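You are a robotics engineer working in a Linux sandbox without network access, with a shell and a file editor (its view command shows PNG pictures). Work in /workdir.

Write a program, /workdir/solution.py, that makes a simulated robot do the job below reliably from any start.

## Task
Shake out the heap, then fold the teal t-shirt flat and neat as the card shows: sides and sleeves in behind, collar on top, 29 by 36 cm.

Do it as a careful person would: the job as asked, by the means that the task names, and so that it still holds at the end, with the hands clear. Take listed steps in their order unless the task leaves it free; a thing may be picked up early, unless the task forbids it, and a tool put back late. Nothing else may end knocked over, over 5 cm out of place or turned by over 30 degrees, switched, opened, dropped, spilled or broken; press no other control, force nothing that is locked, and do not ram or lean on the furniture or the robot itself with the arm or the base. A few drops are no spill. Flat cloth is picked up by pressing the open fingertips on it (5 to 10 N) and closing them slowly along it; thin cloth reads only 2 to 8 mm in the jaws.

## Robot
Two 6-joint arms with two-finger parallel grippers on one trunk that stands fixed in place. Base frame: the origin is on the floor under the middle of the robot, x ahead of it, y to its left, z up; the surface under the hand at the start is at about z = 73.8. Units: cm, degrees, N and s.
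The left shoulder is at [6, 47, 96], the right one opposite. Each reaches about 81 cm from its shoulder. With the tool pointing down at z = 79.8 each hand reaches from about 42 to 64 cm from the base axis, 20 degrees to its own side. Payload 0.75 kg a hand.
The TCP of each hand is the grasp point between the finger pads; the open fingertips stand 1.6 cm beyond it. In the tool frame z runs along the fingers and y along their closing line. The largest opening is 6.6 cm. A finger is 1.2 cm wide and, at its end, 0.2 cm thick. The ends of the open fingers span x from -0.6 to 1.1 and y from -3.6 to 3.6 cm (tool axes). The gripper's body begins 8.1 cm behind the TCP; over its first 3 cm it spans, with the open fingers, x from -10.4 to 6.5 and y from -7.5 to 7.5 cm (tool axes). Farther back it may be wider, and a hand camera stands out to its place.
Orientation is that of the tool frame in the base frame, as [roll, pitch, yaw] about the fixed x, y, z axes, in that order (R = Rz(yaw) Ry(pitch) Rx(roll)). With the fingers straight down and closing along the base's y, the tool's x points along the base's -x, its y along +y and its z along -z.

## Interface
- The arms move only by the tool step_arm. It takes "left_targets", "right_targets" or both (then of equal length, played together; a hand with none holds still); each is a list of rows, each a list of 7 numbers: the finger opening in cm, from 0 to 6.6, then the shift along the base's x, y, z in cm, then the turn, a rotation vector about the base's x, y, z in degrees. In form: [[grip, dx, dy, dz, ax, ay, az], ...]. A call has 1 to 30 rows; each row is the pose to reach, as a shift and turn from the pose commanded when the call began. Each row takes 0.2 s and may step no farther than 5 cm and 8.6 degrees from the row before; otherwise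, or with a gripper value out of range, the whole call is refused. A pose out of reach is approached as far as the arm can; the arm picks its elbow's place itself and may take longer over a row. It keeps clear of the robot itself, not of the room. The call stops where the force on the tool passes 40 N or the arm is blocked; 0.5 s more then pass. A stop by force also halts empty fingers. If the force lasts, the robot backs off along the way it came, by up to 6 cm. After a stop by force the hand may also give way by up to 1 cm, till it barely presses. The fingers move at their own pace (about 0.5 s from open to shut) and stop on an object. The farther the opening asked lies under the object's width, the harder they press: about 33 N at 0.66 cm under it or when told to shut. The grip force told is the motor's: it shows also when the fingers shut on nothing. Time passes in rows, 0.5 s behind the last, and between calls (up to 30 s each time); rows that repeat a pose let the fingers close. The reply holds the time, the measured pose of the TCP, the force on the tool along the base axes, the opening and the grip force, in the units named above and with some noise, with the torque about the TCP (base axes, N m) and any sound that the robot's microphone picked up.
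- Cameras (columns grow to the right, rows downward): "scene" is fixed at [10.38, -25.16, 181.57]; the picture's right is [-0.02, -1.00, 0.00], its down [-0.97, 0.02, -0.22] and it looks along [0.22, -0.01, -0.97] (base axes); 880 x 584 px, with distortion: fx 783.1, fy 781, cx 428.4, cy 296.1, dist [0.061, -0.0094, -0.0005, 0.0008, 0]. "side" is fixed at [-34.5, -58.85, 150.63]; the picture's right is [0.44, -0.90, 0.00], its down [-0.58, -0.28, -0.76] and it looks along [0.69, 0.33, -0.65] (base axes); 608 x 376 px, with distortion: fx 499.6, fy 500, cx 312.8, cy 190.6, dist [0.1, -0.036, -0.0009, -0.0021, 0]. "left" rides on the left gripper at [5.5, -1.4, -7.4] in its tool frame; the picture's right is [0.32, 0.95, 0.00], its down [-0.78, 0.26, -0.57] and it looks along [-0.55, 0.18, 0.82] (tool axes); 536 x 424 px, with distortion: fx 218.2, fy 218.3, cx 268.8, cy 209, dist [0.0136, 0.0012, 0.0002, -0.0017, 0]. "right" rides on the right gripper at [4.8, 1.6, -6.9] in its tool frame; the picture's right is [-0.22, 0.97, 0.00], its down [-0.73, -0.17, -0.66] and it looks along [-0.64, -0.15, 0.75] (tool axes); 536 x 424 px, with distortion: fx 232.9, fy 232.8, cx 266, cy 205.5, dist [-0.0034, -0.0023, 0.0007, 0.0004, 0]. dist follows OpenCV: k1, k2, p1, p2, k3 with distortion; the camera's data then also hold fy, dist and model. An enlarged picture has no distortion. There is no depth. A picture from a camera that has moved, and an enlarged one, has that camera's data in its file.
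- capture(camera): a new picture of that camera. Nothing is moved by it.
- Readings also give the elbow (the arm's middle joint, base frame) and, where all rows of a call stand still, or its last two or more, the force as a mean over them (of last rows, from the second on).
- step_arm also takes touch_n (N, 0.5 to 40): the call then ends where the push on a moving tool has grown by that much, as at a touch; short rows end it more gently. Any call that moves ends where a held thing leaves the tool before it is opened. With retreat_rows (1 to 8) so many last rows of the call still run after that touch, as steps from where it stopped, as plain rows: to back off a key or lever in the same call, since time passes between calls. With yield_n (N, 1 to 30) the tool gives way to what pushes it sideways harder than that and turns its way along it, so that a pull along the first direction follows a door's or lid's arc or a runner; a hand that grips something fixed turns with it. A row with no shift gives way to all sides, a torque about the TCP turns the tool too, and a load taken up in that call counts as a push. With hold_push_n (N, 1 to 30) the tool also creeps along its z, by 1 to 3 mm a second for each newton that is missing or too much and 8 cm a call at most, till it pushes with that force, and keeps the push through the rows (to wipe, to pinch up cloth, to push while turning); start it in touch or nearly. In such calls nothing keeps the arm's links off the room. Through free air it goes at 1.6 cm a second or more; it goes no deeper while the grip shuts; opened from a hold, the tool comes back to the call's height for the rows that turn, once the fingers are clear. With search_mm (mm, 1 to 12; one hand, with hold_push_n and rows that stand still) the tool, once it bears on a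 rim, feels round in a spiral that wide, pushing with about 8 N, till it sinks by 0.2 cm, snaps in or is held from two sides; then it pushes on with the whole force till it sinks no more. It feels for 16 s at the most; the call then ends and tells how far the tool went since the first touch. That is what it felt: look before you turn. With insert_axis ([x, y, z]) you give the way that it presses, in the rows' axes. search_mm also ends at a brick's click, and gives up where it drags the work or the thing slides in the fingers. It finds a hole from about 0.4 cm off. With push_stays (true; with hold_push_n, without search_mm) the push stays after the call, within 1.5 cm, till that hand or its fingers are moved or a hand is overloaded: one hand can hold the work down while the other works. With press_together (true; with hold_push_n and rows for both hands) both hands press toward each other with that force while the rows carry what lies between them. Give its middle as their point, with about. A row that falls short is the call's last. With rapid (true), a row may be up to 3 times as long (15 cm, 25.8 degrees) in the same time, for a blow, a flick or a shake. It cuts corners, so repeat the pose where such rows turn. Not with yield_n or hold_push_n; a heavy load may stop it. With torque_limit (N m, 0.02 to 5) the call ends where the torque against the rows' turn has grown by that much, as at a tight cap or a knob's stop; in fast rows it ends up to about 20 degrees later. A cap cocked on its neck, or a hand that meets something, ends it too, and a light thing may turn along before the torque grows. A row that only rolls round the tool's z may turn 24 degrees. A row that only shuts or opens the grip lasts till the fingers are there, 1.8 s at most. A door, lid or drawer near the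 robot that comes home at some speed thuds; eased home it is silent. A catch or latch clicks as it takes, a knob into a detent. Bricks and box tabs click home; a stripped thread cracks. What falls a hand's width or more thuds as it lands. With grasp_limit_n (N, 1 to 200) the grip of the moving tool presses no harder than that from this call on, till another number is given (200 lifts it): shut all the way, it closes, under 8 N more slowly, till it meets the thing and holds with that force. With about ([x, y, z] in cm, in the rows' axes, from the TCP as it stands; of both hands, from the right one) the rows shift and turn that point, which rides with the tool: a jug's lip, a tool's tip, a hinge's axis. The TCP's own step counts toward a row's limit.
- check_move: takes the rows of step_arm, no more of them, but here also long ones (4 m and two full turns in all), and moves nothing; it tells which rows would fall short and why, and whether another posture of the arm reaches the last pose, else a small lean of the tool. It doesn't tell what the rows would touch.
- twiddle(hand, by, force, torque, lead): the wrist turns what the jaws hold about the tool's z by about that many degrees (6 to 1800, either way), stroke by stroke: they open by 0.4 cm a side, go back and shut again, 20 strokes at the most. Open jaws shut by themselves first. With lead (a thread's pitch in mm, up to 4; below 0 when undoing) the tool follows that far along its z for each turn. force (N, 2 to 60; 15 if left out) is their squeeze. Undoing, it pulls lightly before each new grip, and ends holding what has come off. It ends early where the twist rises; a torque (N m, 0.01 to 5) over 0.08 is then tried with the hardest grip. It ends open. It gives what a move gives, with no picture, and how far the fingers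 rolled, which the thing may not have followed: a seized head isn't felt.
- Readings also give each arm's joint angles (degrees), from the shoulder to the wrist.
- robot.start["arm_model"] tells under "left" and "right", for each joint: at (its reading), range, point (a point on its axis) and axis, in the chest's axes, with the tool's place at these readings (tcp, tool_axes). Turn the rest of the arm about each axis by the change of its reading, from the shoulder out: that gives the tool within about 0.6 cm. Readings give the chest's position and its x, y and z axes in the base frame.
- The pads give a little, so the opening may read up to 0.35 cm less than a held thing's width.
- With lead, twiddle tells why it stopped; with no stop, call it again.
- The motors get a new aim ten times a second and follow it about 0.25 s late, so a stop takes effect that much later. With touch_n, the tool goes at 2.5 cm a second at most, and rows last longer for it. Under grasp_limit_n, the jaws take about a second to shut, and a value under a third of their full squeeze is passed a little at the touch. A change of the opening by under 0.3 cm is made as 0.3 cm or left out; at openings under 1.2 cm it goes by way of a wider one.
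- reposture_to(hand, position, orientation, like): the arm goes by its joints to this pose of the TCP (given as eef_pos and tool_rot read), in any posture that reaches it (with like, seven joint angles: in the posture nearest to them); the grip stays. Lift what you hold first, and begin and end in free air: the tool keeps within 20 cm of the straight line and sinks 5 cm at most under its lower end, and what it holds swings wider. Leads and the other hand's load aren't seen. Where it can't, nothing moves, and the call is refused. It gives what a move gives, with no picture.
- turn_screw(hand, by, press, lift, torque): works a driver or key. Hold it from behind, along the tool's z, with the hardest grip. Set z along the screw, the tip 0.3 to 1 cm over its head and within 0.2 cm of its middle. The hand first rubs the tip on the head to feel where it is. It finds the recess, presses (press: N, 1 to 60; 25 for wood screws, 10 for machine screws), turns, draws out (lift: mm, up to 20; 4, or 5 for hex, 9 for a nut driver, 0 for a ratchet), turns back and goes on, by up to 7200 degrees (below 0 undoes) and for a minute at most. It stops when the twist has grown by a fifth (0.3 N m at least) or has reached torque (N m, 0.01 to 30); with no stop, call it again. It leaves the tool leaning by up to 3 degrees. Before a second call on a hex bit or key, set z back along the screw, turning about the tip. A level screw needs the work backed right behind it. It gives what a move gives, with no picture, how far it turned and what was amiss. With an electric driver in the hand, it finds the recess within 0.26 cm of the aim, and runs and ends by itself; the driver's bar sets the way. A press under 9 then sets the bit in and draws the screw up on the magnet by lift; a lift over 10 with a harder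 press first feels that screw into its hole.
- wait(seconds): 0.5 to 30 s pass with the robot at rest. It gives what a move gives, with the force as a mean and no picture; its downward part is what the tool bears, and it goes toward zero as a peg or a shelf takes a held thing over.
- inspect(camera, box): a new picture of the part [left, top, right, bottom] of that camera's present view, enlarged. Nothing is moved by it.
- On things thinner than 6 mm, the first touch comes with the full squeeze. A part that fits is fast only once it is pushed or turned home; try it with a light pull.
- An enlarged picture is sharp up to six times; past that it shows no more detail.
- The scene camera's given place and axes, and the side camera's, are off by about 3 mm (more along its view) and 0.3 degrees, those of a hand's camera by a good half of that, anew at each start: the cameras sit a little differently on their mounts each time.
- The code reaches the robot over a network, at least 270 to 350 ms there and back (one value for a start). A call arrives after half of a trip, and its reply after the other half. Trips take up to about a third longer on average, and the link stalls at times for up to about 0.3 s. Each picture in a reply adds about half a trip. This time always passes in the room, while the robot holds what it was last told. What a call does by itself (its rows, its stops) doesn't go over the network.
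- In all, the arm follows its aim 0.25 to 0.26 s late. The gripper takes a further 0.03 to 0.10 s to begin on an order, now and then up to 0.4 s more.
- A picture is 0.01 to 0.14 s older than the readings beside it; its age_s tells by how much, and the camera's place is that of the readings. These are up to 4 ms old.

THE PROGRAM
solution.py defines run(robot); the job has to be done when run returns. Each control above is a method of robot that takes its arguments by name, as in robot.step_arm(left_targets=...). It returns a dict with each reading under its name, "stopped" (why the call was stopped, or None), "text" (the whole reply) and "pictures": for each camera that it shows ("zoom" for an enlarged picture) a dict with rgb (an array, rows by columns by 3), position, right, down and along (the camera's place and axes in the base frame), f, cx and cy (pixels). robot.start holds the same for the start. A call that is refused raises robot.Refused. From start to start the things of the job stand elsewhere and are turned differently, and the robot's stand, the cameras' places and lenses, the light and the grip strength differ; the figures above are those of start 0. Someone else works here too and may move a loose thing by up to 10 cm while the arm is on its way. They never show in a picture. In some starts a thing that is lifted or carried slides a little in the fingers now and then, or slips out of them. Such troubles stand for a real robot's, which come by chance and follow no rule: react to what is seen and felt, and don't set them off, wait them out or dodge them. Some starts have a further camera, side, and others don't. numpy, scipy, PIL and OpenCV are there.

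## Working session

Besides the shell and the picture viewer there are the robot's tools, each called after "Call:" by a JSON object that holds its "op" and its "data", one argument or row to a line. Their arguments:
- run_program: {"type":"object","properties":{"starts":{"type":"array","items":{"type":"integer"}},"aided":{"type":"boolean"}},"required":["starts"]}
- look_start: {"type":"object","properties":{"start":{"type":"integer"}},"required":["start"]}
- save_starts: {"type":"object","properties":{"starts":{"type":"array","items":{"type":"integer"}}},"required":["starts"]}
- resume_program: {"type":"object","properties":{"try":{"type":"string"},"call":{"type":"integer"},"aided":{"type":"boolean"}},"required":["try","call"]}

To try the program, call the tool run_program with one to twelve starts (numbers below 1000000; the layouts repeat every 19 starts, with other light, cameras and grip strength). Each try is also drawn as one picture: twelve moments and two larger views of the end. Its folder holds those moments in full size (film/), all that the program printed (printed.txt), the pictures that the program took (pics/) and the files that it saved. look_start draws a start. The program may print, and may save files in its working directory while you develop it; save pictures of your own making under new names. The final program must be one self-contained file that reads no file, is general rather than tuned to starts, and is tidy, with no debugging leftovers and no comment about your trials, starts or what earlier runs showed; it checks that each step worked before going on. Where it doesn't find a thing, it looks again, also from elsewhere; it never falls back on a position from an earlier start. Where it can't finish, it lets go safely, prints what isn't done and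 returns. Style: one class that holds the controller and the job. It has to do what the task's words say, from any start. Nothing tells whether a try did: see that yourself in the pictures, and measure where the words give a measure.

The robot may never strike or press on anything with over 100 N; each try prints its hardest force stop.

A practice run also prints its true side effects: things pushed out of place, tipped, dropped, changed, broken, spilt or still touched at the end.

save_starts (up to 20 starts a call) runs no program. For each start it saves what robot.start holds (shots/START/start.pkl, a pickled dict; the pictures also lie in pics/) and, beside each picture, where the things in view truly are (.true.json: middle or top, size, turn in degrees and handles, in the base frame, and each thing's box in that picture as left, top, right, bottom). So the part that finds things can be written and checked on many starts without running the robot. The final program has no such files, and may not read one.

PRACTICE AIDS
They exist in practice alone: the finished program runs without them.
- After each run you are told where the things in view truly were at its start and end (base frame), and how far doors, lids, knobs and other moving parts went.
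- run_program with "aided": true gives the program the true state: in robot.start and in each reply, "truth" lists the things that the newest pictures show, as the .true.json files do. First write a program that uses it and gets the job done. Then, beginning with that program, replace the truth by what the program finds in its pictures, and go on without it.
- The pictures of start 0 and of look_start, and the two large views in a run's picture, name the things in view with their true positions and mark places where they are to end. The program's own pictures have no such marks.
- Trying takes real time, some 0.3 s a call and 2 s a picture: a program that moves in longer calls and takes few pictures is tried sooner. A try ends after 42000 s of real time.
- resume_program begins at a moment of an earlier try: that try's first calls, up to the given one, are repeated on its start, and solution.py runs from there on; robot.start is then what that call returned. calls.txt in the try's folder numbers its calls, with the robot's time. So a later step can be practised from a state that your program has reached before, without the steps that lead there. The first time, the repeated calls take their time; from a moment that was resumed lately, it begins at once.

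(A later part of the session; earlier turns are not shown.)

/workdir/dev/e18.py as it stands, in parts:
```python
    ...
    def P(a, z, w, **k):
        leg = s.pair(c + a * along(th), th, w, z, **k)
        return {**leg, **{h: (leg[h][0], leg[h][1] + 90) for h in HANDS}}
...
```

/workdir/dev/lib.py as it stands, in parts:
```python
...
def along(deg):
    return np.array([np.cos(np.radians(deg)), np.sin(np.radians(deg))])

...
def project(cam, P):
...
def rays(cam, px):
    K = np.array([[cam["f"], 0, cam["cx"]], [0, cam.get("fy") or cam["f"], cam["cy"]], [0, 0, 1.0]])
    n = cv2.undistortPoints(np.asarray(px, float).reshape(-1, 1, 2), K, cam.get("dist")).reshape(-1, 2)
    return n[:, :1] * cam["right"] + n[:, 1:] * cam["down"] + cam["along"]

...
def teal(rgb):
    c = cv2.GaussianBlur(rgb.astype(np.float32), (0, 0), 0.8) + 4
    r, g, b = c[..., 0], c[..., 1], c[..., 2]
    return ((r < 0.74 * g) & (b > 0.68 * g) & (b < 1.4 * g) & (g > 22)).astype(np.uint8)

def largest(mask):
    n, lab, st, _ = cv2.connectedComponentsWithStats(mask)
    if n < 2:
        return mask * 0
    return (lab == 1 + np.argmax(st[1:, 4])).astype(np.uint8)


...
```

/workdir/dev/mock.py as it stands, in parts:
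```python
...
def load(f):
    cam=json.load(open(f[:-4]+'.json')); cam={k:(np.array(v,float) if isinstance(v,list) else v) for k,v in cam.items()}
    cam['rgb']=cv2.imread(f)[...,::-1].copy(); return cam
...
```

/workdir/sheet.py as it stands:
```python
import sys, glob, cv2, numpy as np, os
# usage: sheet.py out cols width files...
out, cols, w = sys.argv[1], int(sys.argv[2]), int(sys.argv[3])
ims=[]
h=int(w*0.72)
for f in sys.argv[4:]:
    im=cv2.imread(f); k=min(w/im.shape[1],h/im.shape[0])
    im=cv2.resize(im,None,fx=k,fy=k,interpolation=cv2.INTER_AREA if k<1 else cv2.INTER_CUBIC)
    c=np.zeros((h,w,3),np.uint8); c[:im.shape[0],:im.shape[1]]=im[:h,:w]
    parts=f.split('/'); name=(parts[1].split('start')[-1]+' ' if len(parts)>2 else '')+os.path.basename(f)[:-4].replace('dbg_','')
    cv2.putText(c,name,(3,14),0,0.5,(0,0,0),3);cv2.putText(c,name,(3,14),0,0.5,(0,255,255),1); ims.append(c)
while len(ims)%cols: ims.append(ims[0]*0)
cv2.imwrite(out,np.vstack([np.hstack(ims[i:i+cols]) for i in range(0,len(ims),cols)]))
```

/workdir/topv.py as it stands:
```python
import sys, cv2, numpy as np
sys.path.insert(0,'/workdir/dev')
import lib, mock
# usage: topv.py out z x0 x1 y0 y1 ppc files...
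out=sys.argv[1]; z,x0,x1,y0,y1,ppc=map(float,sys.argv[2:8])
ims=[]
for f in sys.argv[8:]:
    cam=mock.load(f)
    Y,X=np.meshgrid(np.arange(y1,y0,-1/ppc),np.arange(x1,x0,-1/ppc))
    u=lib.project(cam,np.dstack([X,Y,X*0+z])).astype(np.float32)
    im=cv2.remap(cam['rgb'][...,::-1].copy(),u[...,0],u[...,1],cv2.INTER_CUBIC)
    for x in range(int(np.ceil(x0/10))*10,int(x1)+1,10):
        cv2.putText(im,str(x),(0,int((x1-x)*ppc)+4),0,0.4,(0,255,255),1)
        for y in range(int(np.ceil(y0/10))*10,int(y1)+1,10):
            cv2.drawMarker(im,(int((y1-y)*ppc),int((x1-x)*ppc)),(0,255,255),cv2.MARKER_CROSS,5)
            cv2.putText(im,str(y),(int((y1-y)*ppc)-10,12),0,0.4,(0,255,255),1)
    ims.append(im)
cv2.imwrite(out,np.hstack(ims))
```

Call:
{"op": "resume_program", "data": {
  "try": "015_start0",
  "call": 45,
  "aided": true
}}

```text
start 0: the program ran to its end; ended at 158 s after 18 calls; force stops 0; side effects: none; picture: runs/020_start0/film.png
truly, at the start (base frame, cm): teal t-shirt middle [35.5, -13.3, 78.2], its own corners (two of the hem, then the upper outer ends) [[42.1, -20.0, 74.2], [33.3, -13.7, 74.0], [50.2, -11.4, 75.0], [35.3, -22.4, 74.0]], the middle of its top edge [30.8, -2.9, 74.3], 12% lying open; folding card middle [37.9, -62.9, 83.7], turned -141.0 degrees
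truly, at the end (base frame, cm): teal t-shirt middle [43.9, -7.7, 74.9], its own corners (two of the hem, then the upper outer ends) [[39.8, -21.6, 74.0], [28.8, -17.4, 74.0], [39.3, -9.9, 75.0], [39.2, -11.5, 73.9]], the middle of its top edge [40.4, -24.5, 74.3], 32% lying open; folding card middle [37.9, -62.9, 83.7], turned -141.0 degrees
9/11 t=123.5 | l [55.55, 12.96, 75.96] err [-0.4  0.1  0.3] F [-4.2, 3.0, 8.6] w 4.50 gf 1.0 | r [29.26, 0.14, 77.01] err [-0.1 -0.1  0.7] F [-0.2, -0.2, 1.5] w 6.60 gf 0.0
#3 step_arm real 25/36 t=126.0 | l [55.57, 12.95, 75.97] err [ 0. -0.  0.] F [0.4, -0.2, 6.2] w 4.50 gf 0.3 | r [29.23, 0.01, 75.79] err [-0.  -0.1 -1.2] F [-3.2, -6.2, 9.3] w 6.60 gf 0.0
#4 capture real 4/40
#5 step_arm real 30/71 t=129.0 | l [55.27, 12.49, 75.99] err [-0.3 -0.5  0.3] F [-2.1, 1.5, 9.9] w 1.50 gf 3.6 | r [30.88, 1.13, 75.61] err [0.  0.4 0.3] F [-2.8, -4.4, 6.4] w 1.40 gf 1.2
#6 capture real 6/76
#7 step_arm real 80/156 t=135.4 | l [55.27, 12.48, 76.01] err [-0.3 -0.5  0.3] F [-2.3, -0.1, 9.5] w 0.80 gf 8.3 | r [31.01, 1.19, 75.64] err [0.1 0.4 0.3] F [-1.1, -0.4, 6.2] w 0.68 gf 8.5
w 27.547272483806957
#8 step_arm real 21/176 t=137.1 | l [55.37, 12.38, 83.77] err [-0.8 -0.5 -2. ] F [4.2, -5.1, -1.7] w 0.33 gf 32.9 | r [31.05, 0.52, 84.05] err [ 0.8 -0.3 -1.8] F [1.9, 1.8, -1.6] w 0.62 gf 7.4
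#9 capture real 5/181
#10 capture real 6/187
   TRUTH  [[43.0, -32.5, 74.0], [28.1, 2.6, 78.6], [34.0, 12.8, 67.2], [51.6, -30.8, 76.0]] neck [32.1, -12.3, 77.3] open 0.44 top 85.0
#11 step_arm real 38/225 t=141.8 | l [40.28, 9.35, 131.88] err [ 0.1 -0.8  0.1] F [-2.7, 1.9, -4.3] w 0.33 gf 33.1 | r [30.57, -17.16, 131.75] err [ 0.7  1.  -0.1] F [-1.1, 0.5, -3.9] w 0.60 gf 6.3
#12 capture real 4/229
   TRUTH  [[29.5, -19.0, 93.1], [28.9, -18.1, 125.2], [29.6, -8.3, 112.5], [39.9, -12.9, 83.4]] neck [31.2, -20.4, 119.5] open 0.11 top 132.8
#13 step_arm real 64/292 t=148.6 | l [37.81, 9.38, 77.18] err [-0.  -0.2  0.6] F [0.2, -1.2, 1.3] w 0.30 gf 32.4 | r [28.68, -15.95, 76.86] err [0.3 0.3 0.3] F [1.0, -0.1, 2.5] w 0.60 gf 6.4
#14 step_arm real 13/305 t=149.9 | l [37.79, 9.73, 76.86] err [-0.1 -0.1  0.3] F [1.4, -1.2, 1.4] w 3.50 gf 0.1 | r [28.66, -15.98, 76.81] err [0.3 0.5 0.2] F [-0.1, -0.1, 0.0] w 3.50 gf 0.0
#15 step_arm real 12/318 t=151.8 | l [34.76, 13.69, 99.82] err [ 0.1  0.2 -1. ] F [0.2, -0.8, -1.1] w 3.50 gf 0.1 | r [26.36, -19.23, 99.57] err [ 0.3  0.3 -1.2] F [0.2, -0.5, -1.7] w 3.50 gf 0.1
#16 step_arm real 3/320 t=156.4 | l [32.3, 47.62, 115.78] err [ 0.3 -0.4 -0.2] F [0.5, 0.8, -0.7] w 3.50 gf 0.1 | r [32.22, -57.36, 115.89] err [ 0.2  0.6 -0.1] F [-1.7, 0.9, -1.1] w 3.50 gf 0.0
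#17 capture real 1/321
   TRUTH done [[39.8, -21.6, 74.0], [28.8, -17.4, 74.0], [39.3, -9.9, 75.0], [39.2, -11.5, 73.9]] neck [40.4, -24.5, 74.3] open 0.32 top 79.0
#18 capture real 1/322
```

```bash
cd /workdir; head -12 runs/020_start0/printed.txt | cut -c1-250; python3 sheet.py view/a.png 4 450 $(ls runs/020_start0/pics/*.png)
```

```text
#1 step_arm real 2/2 t=121.1 | l [55.73, 12.92, 91.17] err [-0.3  0.3 -0.6] F [-4.2, 2.5, -0.3] w 6.60 gf 0.1 | r [29.05, 0.01, 92.12] err [-0.4 -0.2  0.3] F [-1.9, -2.8, 0.1] w 6.60 gf 0.0
#2 step_arm real 9/11 t=123.5 | l [55.55, 12.96, 75.96] err [-0.4  0.1  0.3] F [-4.2, 3.0, 8.6] w 4.50 gf 1.0 | r [29.26, 0.14, 77.01] err [-0.1 -0.1  0.7] F [-0.2, -0.2, 1.5] w 6.60 gf 0.0
#3 step_arm real 25/36 t=126.0 | l [55.57, 12.95, 75.97] err [ 0. -0.  0.] F [0.4, -0.2, 6.2] w 4.50 gf 0.3 | r [29.23, 0.01, 75.79] err [-0.  -0.1 -1.2] F [-3.2, -6.2, 9.3] w 6.60 gf 0.0
#4 capture real 4/40
#5 step_arm real 30/71 t=129.0 | l [55.27, 12.49, 75.99] err [-0.3 -0.5  0.3] F [-2.1, 1.5, 9.9] w 1.50 gf 3.6 | r [30.88, 1.13, 75.61] err [0.  0.4 0.3] F [-2.8, -4.4, 6.4] w 1.40 gf 1.2
#6 capture real 6/76
#7 step_arm real 80/156 t=135.4 | l [55.27, 12.48, 76.01] err [-0.3 -0.5  0.3] F [-2.3, -0.1, 9.5] w 0.80 gf 8.3 | r [31.01, 1.19, 75.64] err [0.1 0.4 0.3] F [-1.1, -0.4, 6.2] w 0.68 gf 8.5
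w 27.547272483806957
#8 step_arm real 21/176 t=137.1 | l [55.37, 12.38, 83.77] err [-0.8 -0.5 -2. ] F [4.2, -5.1, -1.7] w 0.33 gf 32.9 | r [31.05, 0.52, 84.05] err [ 0.8 -0.3 -1.8] F [1.9, 1.8, -1.6] w 0.62 gf 7.4
#9 capture real 5/181
#10 capture real 6/187
   TRUTH  [[43.0, -32.5, 74.0], [28.1, 2.6, 78.6], [34.0, 12.8, 67.2], [51.6, -30.8, 76.0]] neck [32.1, -12.3, 77.3] open 0.44 top 85.0
```

View /workdir/view/a.png

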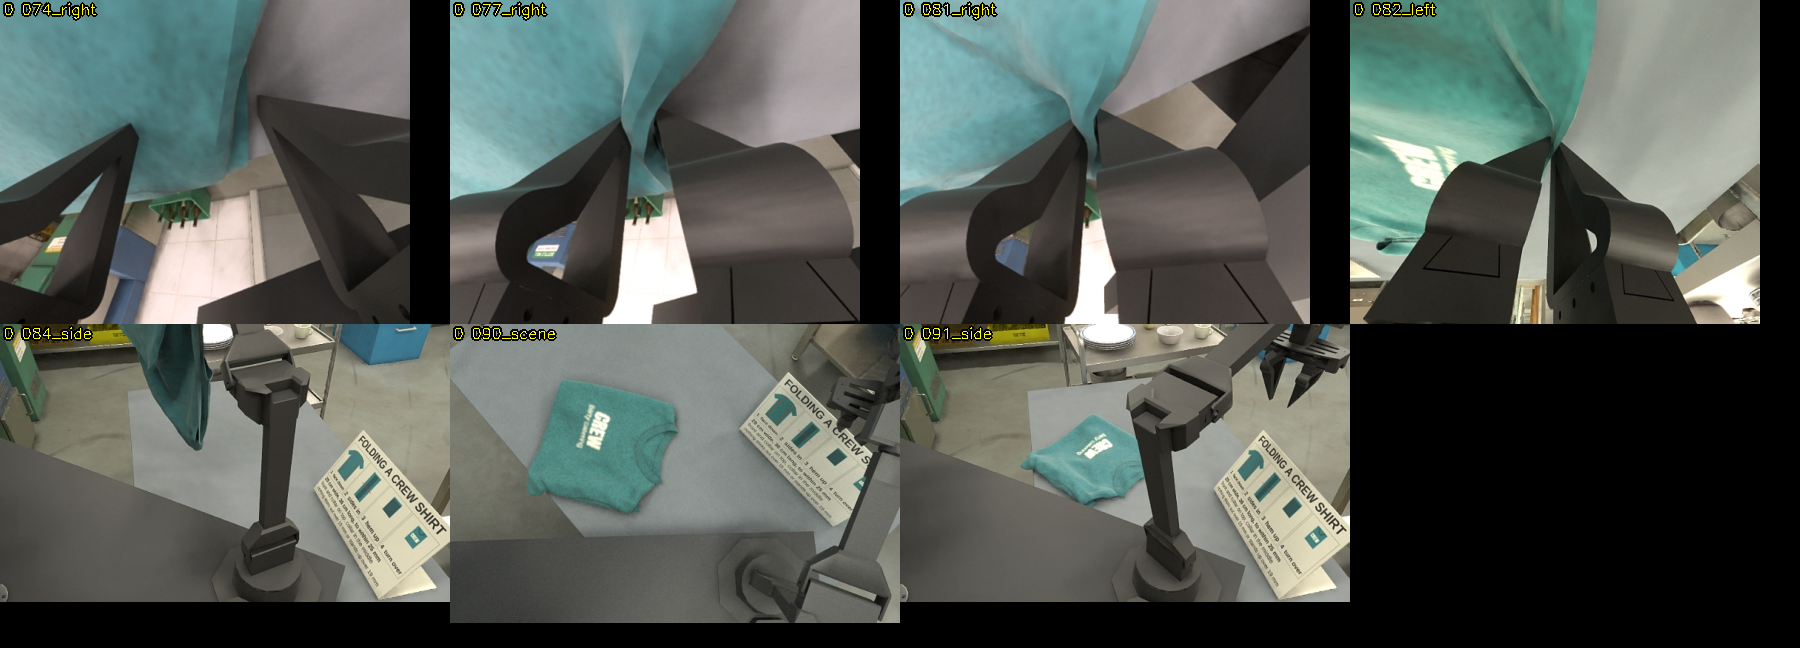

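```bash
cd /workdir; python3 topv.py view/b.png 75.5 18 70 -35 20 14 runs/020_start0/pics/090_scene.png; python3 -c "
import cv2,numpy as np
a=cv2.imread('view/b.png'); b=cv2.imread('runs/020_start0/pics/091_side.png')[100:260,150:350]
b=cv2.resize(b,None,fx=a.shape[0]/160,fy=a.shape[0]/160,interpolation=cv2.INTER_CUBIC)
cv2.imwrite('view/a.png',np.hstack([a,b]))"
```

```text
(no output)
```

View /workdir/view/a.png

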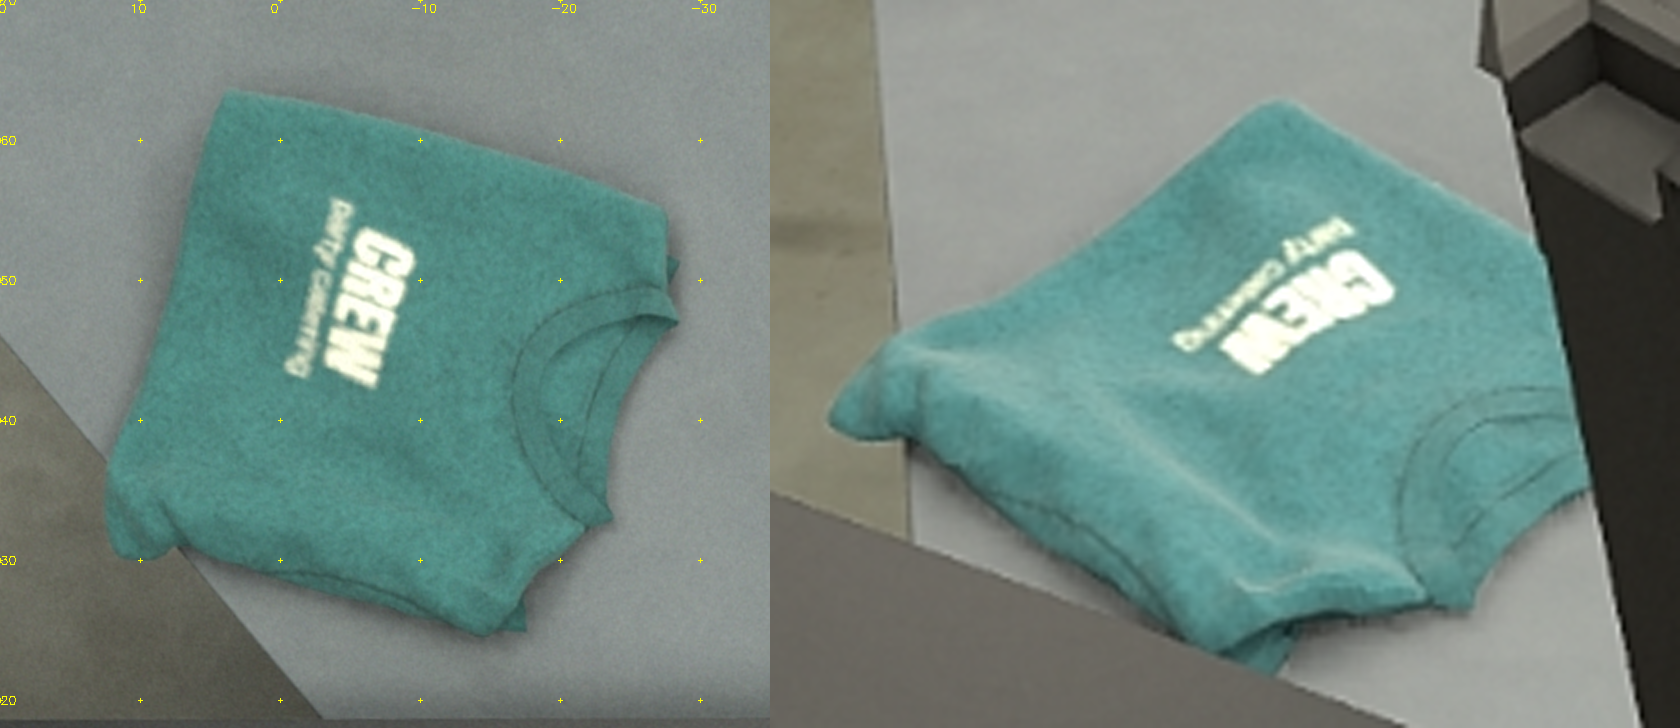

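```bash
cd /workdir; cat > dev/col.py <<'EOF'
import sys; sys.path.insert(0,'dev')
from lib import *
import json,glob,os
for i in sorted(int(x) for x in os.listdir('shots')):
    d=pickle.load(open(f'shots/{i}/start.pkl','rb'))
    t=[t for t in json.load(open(f'shots/{i}/pics/000_scene.true.json'))['things'] if 'shirt' in t['name']][0]
    out=[]
    for name in ('scene','left','right'):
        cam=d['pictures'][name]; c=cv2.GaussianBlur(cam['rgb'].astype(np.float32),(0,0),.8)+4
        m=cv2.erode(largest(teal(cam['rgb'])),np.ones((5,5)))>0
        rg=c[...,0]/c[...,1]; bg=c[...,2]/c[...,1]
        u=project(cam,np.array([[x,y,74.] for x in range(56,70,2) for y in range(-20,20,2)])).astype(int); u=u[(u[:,0]>0)&(u[:,1]>0)&(u[:,0]<c.shape[1])&(u[:,1]<c.shape[0])]
        f=lambda a,p: np.percentile(a,p).round(2).tolist() if len(a) else None
        out.append('%s %d rg %s bg %s | tab %s %s %s'%(name[0],m.sum(),f(rg[m],[50,98]),f(bg[m],[50]),f(rg[u[:,1],u[:,0]],[50]),f(bg[u[:,1],u[:,0]],[50]),f(c[u[:,1],u[:,0],1].round(),[50])))
    cam=d['pictures']['scene']
    print(i,np.round(cam['position']),cam['rgb'].shape[:2],int(cam['f']),'side' in d['pictures'],' || '.join(out[:2]))
EOF
python3 dev/col.py
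```

```text
0 [ 10. -25. 182.] (584, 880) 783 True s 15312 rg [0.62, 0.71] bg [0.95] | tab [0.95] [0.98] [152.0] || l 23670 rg [0.58, 0.71] bg [0.89] | tab [0.98] [0.93] [174.0]
1 [ 23. -10. 179.] (584, 880) 569 True s 5467 rg [0.68, 0.72] bg [1.05] | tab [1.05] [1.08] [162.5] || l 12314 rg [0.65, 0.72] bg [0.97] | tab [0.99] [0.97] [188.0]
2 [  4.  -8. 173.] (584, 880) 798 True s 15397 rg [0.64, 0.71] bg [0.97] | tab [0.98] [1.0] [155.0] || l 19740 rg [0.65, 0.71] bg [0.95] | tab [0.97] [0.98] [160.5]
3 [  9. -49. 178.] (584, 880) 572 True s 6448 rg [0.66, 0.72] bg [0.96] | tab [1.02] [0.97] [130.0] || l 20097 rg [0.65, 0.72] bg [1.0] | tab [0.96] [1.02] [161.0]
4 [ 27.  17. 211.] (584, 880) 783 True s 5958 rg [0.62, 0.71] bg [0.92] | tab [0.96] [0.92] [179.0] || l 18394 rg [0.65, 0.71] bg [0.95] | tab [1.0] [0.94] [184.5]
5 [  3.  -2. 175.] (584, 880) 790 True s 13476 rg [0.6, 0.71] bg [1.13] | tab [0.9] [1.16] [164.0] || l 13979 rg [0.57, 0.69] bg [1.02] | tab [0.88] [1.03] [194.0]
6 [ -1.  -7. 176.] (584, 880) 814 True s 22459 rg [0.59, 0.69] bg [0.91] | tab [0.93] [0.95] [171.0] || l 2873 rg [0.72, 0.73] bg [0.99] | tab [1.1] [0.98] [166.0]
7 [ 54. -14. 179.] (584, 880) 806 True s 14138 rg [0.63, 0.71] bg [1.06] | tab [1.0] [1.12] [137.0] || l 23915 rg [0.59, 0.7] bg [0.94] | tab [0.96] [1.01] [175.0]
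8 [ 11. -32. 182.] (584, 880) 775 True s 10946 rg [0.66, 0.72] bg [0.84] | tab [1.01] [0.88] [182.0] || l 19965 rg [0.64, 0.72] bg [0.95] | tab [0.97] [0.98] [198.5]
9 [-22. -19. 209.] (584, 880) 767 True s 6060 rg [0.64, 0.72] bg [0.95] | tab [0.99] [1.0] [172.5] || l 14710 rg [0.65, 0.72] bg [1.01] | tab [0.99] [1.08] [208.0]
10 [ 14. -14. 181.] (584, 880) 783 True s 14875 rg [0.6, 0.7] bg [0.84] | tab [0.99] [0.91] [145.0] || l 22512 rg [0.61, 0.71] bg [0.94] | tab [0.91] [0.97] [152.0]
11 [ 18. -32. 183.] (584, 880) 567 True s 6226 rg [0.63, 0.7] bg [0.84] | tab [1.03] [0.89] [166.0] || l 23717 rg [0.57, 0.71] bg [0.9] | tab [0.92] [0.92] [195.5]
12 [ 10.  -3. 179.] (584, 880) 783 True s 14839 rg [0.62, 0.71] bg [0.97] | tab [0.97] [1.0] [170.5] || l 20215 rg [0.61, 0.71] bg [0.96] | tab [0.95] [1.01] [54.0]
13 [ 26.   2. 176.] (584, 880) 560 True s 8239 rg [0.61, 0.7] bg [1.14] | tab [0.94] [1.17] [132.0] || l 19061 rg [0.6, 0.7] bg [1.02] | tab [0.94] [1.1] [176.0]
14 [-13. -27. 216.] (584, 880) 783 True s 8047 rg [0.6, 0.7] bg [0.99] | tab [0.98] [1.02] [153.0] || l 24663 rg [0.58, 0.7] bg [1.08] | tab [0.97] [1.1] [164.0]
15 [-19.   4. 210.] (584, 880) 783 True s 9699 rg [0.6, 0.69] bg [1.05] | tab [0.92] [1.01] [177.5] || l 13564 rg [0.66, 0.72] bg [1.01] | tab [0.96] [1.0] [185.0]
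16 [  3.  -9. 174.] (584, 880) 798 True s 12711 rg [0.67, 0.72] bg [0.97] | tab [1.04] [1.01] [168.0] || l 21060 rg [0.61, 0.71] bg [0.96] | tab [0.99] [0.98] [196.5]
17 [  9.   2. 175.] (584, 880) 735 True s 4896 rg [0.71, 0.73] bg [0.93] | tab [1.04] [0.93] [167.0] || l 20916 rg [0.63, 0.71] bg [0.93] | tab [0.93] [0.9] [92.0]
18 [ 13. -17. 180.] (584, 880) 768 True s 17579 rg [0.57, 0.67] bg [0.93] | tab [0.89] [1.0] [180.0] || l 16506 rg [0.62, 0.71] bg [0.99] | tab [1.03] [1.02] [187.0]
```

Call:
{"op": "save_starts", "data": {
  "starts": [19,20,21,22,23,24,25,26,27,28,29,30,31,32,33,34,35,36,37]
}}

```text
shots/19: start.pkl, pics/000_scene.true.json, pics/000_right.true.json, pics/000_left.true.json, pics/000_side.true.json
shots/20: start.pkl, pics/000_scene.true.json, pics/000_right.true.json, pics/000_left.true.json, pics/000_side.true.json
shots/21: start.pkl, pics/000_scene.true.json, pics/000_right.true.json, pics/000_left.true.json, pics/000_side.true.json
shots/22: start.pkl, pics/000_scene.true.json, pics/000_right.true.json, pics/000_left.true.json, pics/000_side.true.json
shots/23: start.pkl, pics/000_scene.true.json, pics/000_right.true.json, pics/000_left.true.json, pics/000_side.true.json
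shots/24: start.pkl, pics/000_scene.true.json, pics/000_right.true.json, pics/000_left.true.json, pics/000_side.true.json
shots/25: start.pkl, pics/000_scene.true.json, pics/000_right.true.json, pics/000_left.true.json, pics/000_side.true.json
shots/26: start.pkl, pics/000_scene.true.json, pics/000_right.true.json, pics/000_left.true.json, pics/000_side.true.json
shots/27: start.pkl, pics/000_scene.true.json, pics/000_right.true.json, pics/000_left.true.json, pics/000_side.true.json
shots/28: start.pkl, pics/000_scene.true.json, pics/000_right.true.json, pics/000_left.true.json, pics/000_side.true.json
shots/29: start.pkl, pics/000_scene.true.json, pics/000_right.true.json, pics/000_left.true.json, pics/000_side.true.json
shots/30: start.pkl, pics/000_scene.true.json, pics/000_right.true.json, pics/000_left.true.json, pics/000_side.true.json
shots/31: start.pkl, pics/000_scene.true.json, pics/000_right.true.json, pics/000_left.true.json, pics/000_side.true.json
shots/32: start.pkl, pics/000_scene.true.json, pics/000_right.true.json, pics/000_left.true.json, pics/000_side.true.json
shots/33: start.pkl, pics/000_scene.true.json, pics/000_right.true.json, pics/000_left.true.json, pics/000_side.true.json
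shots/34: start.pkl, pics/000_scene.true.json, pics/000_right.true.json, pics/000_left.true.json, pics/000_side.true.json
shots/35: start.pkl, pics/000_scene.true.json, pics/000_right.true.json, pics/000_left.true.json, pics/000_side.true.json
shots/36: start.pkl, pics/000_scene.true.json, pics/000_right.true.json, pics/000_left.true.json, pics/000_side.true.json
shots/37: start.pkl, pics/000_scene.true.json, pics/000_right.true.json, pics/000_left.true.json, pics/000_side.true.json
```

```bash
cd /workdir; python3 dev/col.py | tail -19
```

```text
19 [  9.  -2. 176.] (584, 880) 748 True s 14532 rg [0.59, 0.7] bg [0.98] | tab [0.93] [0.99] [164.0] || l 25719 rg [0.58, 0.71] bg [1.05] | tab [0.94] [1.07] [189.0]
20 [ -1.  -6. 174.] (584, 880) 806 True s 17338 rg [0.64, 0.71] bg [1.0] | tab [1.01] [1.0] [155.0] || l 17981 rg [0.62, 0.71] bg [0.9] | tab [0.93] [0.91] [184.5]
21 [ 26.  -4. 177.] (584, 880) 550 True s 8974 rg [0.62, 0.71] bg [1.0] | tab [0.95] [1.03] [175.0] || l 24859 rg [0.59, 0.7] bg [1.03] | tab [0.89] [1.05] [180.0]
22 [ 18. -12. 184.] (584, 880) 775 True s 12986 rg [0.63, 0.7] bg [0.9] | tab [1.01] [0.92] [151.0] || l 29022 rg [0.59, 0.71] bg [0.95] | tab [0.95] [0.96] [173.0]
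23 [ 13. -16. 184.] (584, 880) 806 True s 2188 rg [0.72, 0.73] bg [0.92] | tab [1.1] [0.95] [118.0] || l 27895 rg [0.62, 0.71] bg [0.91] | tab [0.91] [0.97] [156.0]
24 [ 45.   3. 175.] (584, 880) 767 True s 20428 rg [0.57, 0.7] bg [1.09] | tab [0.94] [1.11] [161.5] || l 18943 rg [0.63, 0.72] bg [1.08] | tab [1.01] [1.06] [167.0]
25 [ -2.  -2. 175.] (584, 880) 775 True s 17414 rg [0.63, 0.71] bg [0.86] | tab [1.0] [0.93] [152.0] || l 14899 rg [0.62, 0.72] bg [0.95] | tab [0.99] [1.03] [170.5]
26 [ -9. -24. 213.] (584, 880) 767 True s 7978 rg [0.65, 0.72] bg [0.99] | tab [0.97] [1.0] [138.0] || l 24381 rg [0.62, 0.71] bg [1.01] | tab [0.92] [0.99] [172.0]
27 [ 14. -33. 183.] (584, 880) 614 True s 7654 rg [0.64, 0.71] bg [0.95] | tab [0.96] [0.97] [168.0] || l 30611 rg [0.58, 0.7] bg [0.95] | tab [0.9] [0.96] [218.5]
28 [  7.  -9. 182.] (584, 880) 775 True s 7033 rg [0.68, 0.72] bg [0.9] | tab [1.06] [0.96] [158.0] || l 28706 rg [0.59, 0.71] bg [0.95] | tab [0.98] [0.98] [137.0]
29 [ 18.  -7. 180.] (584, 880) 586 True s 3886 rg [0.68, 0.72] bg [0.98] | tab [1.04] [1.0] [154.0] || l 19599 rg [0.63, 0.71] bg [0.9] | tab [0.96] [0.94] [180.0]
30 [ 20.   3. 181.] (584, 880) 590 True s 8213 rg [0.6, 0.7] bg [0.9] | tab [0.94] [0.96] [185.0] || l 14553 rg [0.63, 0.72] bg [0.95] | tab [0.99] [1.0] [224.5]
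31 [  9.  -5. 179.] (584, 880) 767 True s 16831 rg [0.61, 0.71] bg [0.96] | tab [0.97] [1.0] [163.0] || l 18244 rg [0.52, 0.65] bg [0.93] | tab [0.87] [0.98] [197.5]
32 [  7.  -0. 179.] (584, 880) 749 True s 14560 rg [0.64, 0.71] bg [1.01] | tab [0.97] [1.05] [199.0] || l 24851 rg [0.63, 0.71] bg [0.97] | tab [0.98] [1.0] [198.5]
33 [-11. -20. 218.] (584, 880) 806 True s 7250 rg [0.63, 0.71] bg [0.88] | tab [1.02] [0.9] [119.0] || l 21630 rg [0.61, 0.71] bg [0.92] | tab [0.98] [0.9] [56.0]
34 [ 17.   7. 178.] (584, 880) 698 True s 8649 rg [0.67, 0.71] bg [0.95] | tab [1.01] [1.03] [148.0] || l 11682 rg [0.64, 0.71] bg [0.9] | tab [1.04] [0.98] [183.0]
35 [ 53.   5. 172.] (584, 880) 775 True s 21054 rg [0.57, 0.69] bg [1.01] | tab [0.89] [1.01] [137.0] || l 11567 rg [0.66, 0.72] bg [0.95] | tab [0.96] [0.95] [165.0]
36 [ 18. -16. 179.] (584, 880) 775 True s 13245 rg [0.61, 0.71] bg [0.85] | tab [0.98] [0.89] [138.0] || l 12931 rg [0.6, 0.71] bg [0.92] | tab [0.96] [0.99] [135.0]
37 [ 36.   8. 174.] (584, 880) 767 True s 13198 rg [0.59, 0.71] bg [0.92] | tab [0.95] [1.01] [142.0] || l 18788 rg [0.63, 0.72] bg [1.02] | tab [1.03] [1.08] [169.0]
```

```bash
cd /workdir; cat > /tmp/c.py <<'EOF'
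import sys; sys.path.insert(0,'dev')
from lib import *
import json
d=pickle.load(open('shots/0/start.pkl','rb')); cam=d['pictures']['scene']
c=np.array([37.9,-62.9]); a=along(39); b=along(39-90)
for px,z in (((661,94),93.4),((583,185),73.9),((752,394),73.9)):
    r=rays(cam,[px])[0]; P=cam['position']+r*(z-cam['position'][2])/r[2]
    print(P,(P[:2]-c)@a,(P[:2]-c)@b)
print(d['arm_model']['left'])
print([k for k in d]); print(d['text'][:1500])
import cv2
ims=[]
for i in range(19,38):
    d=pickle.load(open(f'shots/{i}/start.pkl','rb')); ims.append(cv2.resize(d['pictures']['scene']['rgb'][...,::-1],None,fx=.42,fy=.42,interpolation=cv2.INTER_AREA))
ims.append(ims[0]*0)
cv2.imwrite('view/a.png',np.vstack([np.hstack(ims[r*5:r*5+5]) for r in range(4)]))
EOF
python3 /tmp/c.py
```

```text
[ 55.10431173 -54.52487387  93.4       ] 18.640899032113353 4.318328743119268
[ 51.05030237 -48.61235549  73.9       ] 19.211210408752322 -2.8278318032686367
[ 20.27136781 -69.28579563  73.9       ] -17.718731721006417 -6.131362417036393
{'at': [57.21, 43.94, 0.0, 32.05, 0.03, 105.1, 56.86], 'range': [[-175.0, 175.0], [-104.0, 70.0], [0.0, 0.0], [2.0, 178.0], [-175.0, 175.0], [-105.0, 126.0], [-175.0, 175.0]], 'point': [[6.0, 47.0, -4.8], [6.0, 47.0, 0.0], [6.0, 47.0, 0.0], [19.6, 25.89, 17.47], [30.1, 9.58, 22.31], [35.36, 1.42, 24.73], [35.25, 1.59, 14.25]], 'axis': [[0.0, 0.0, -1.0], [0.8407, 0.5415, 0.0], [0.0, 0.0, 0.0], [0.8407, 0.5415, 0.0], [-0.5254, 0.8157, -0.242], [0.8408, 0.5414, -0.0005], [0.0108, -0.0159, 0.9998]], 'slides': [False, False, False, False, False, False, False], 'tcp': [35.15, 1.74, 4.76], 'tool_axes': [[-0.9999, 0.0054, 0.0101], [0.0056, 0.9999, 0.0158], [-0.0101, 0.0159, -0.9998]]}
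['stopped', 'text', 'clock', 'left_eef_pos', 'left_tool_rot', 'left_force', 'left_ft_torque', 'left_gripper_width', 'left_grip_force', 'left_joint angles', 'left_elbow', 'right_eef_pos', 'right_tool_rot', 'right_force', 'right_ft_torque', 'right_gripper_width', 'right_grip_force', 'right_joint angles', 'right_elbow', 'chest position', 'chest axes', 'pictures', 'arm_model']
clock: 0.0
left_eef_pos: [35.15, 1.75, 100.79]
left_tool_rot: [179.1, -0.6, 179.7]
left_force: [0.5, -0.7, -0.6]
left_ft_torque: [0.02, -0.02, 0.0]
left_gripper_width: 6.6
left_grip_force: 0.0
left_joint angles: [57.2, 43.9, 0.0, 32.1, 0.0, 105.1, 56.9]
left_elbow: [19.61, 25.92, 113.49]
right_eef_pos: [35.52, -32.09, 104.88]
right_tool_rot: [-179.5, -0.7, -179.9]
right_force: [-0.7, 0.5, -0.2]
right_ft_torque: [-0.01, 0.02, 0.0]
right_gripper_width: 6.6
right_grip_force: 0.1
right_joint angles: [26.9, -4.9, 0.0, 97.8, -0.1, 87.9, 26.7]
right_elbow: [8.99, -45.52, 126.41]
chest position: [-0.0, 0.01, 95.99]
chest axes: [[1.0, 0.0001, 0.0], [-0.0001, 1.0, 0.0], [0.0, 0.0, 1.0]]
```

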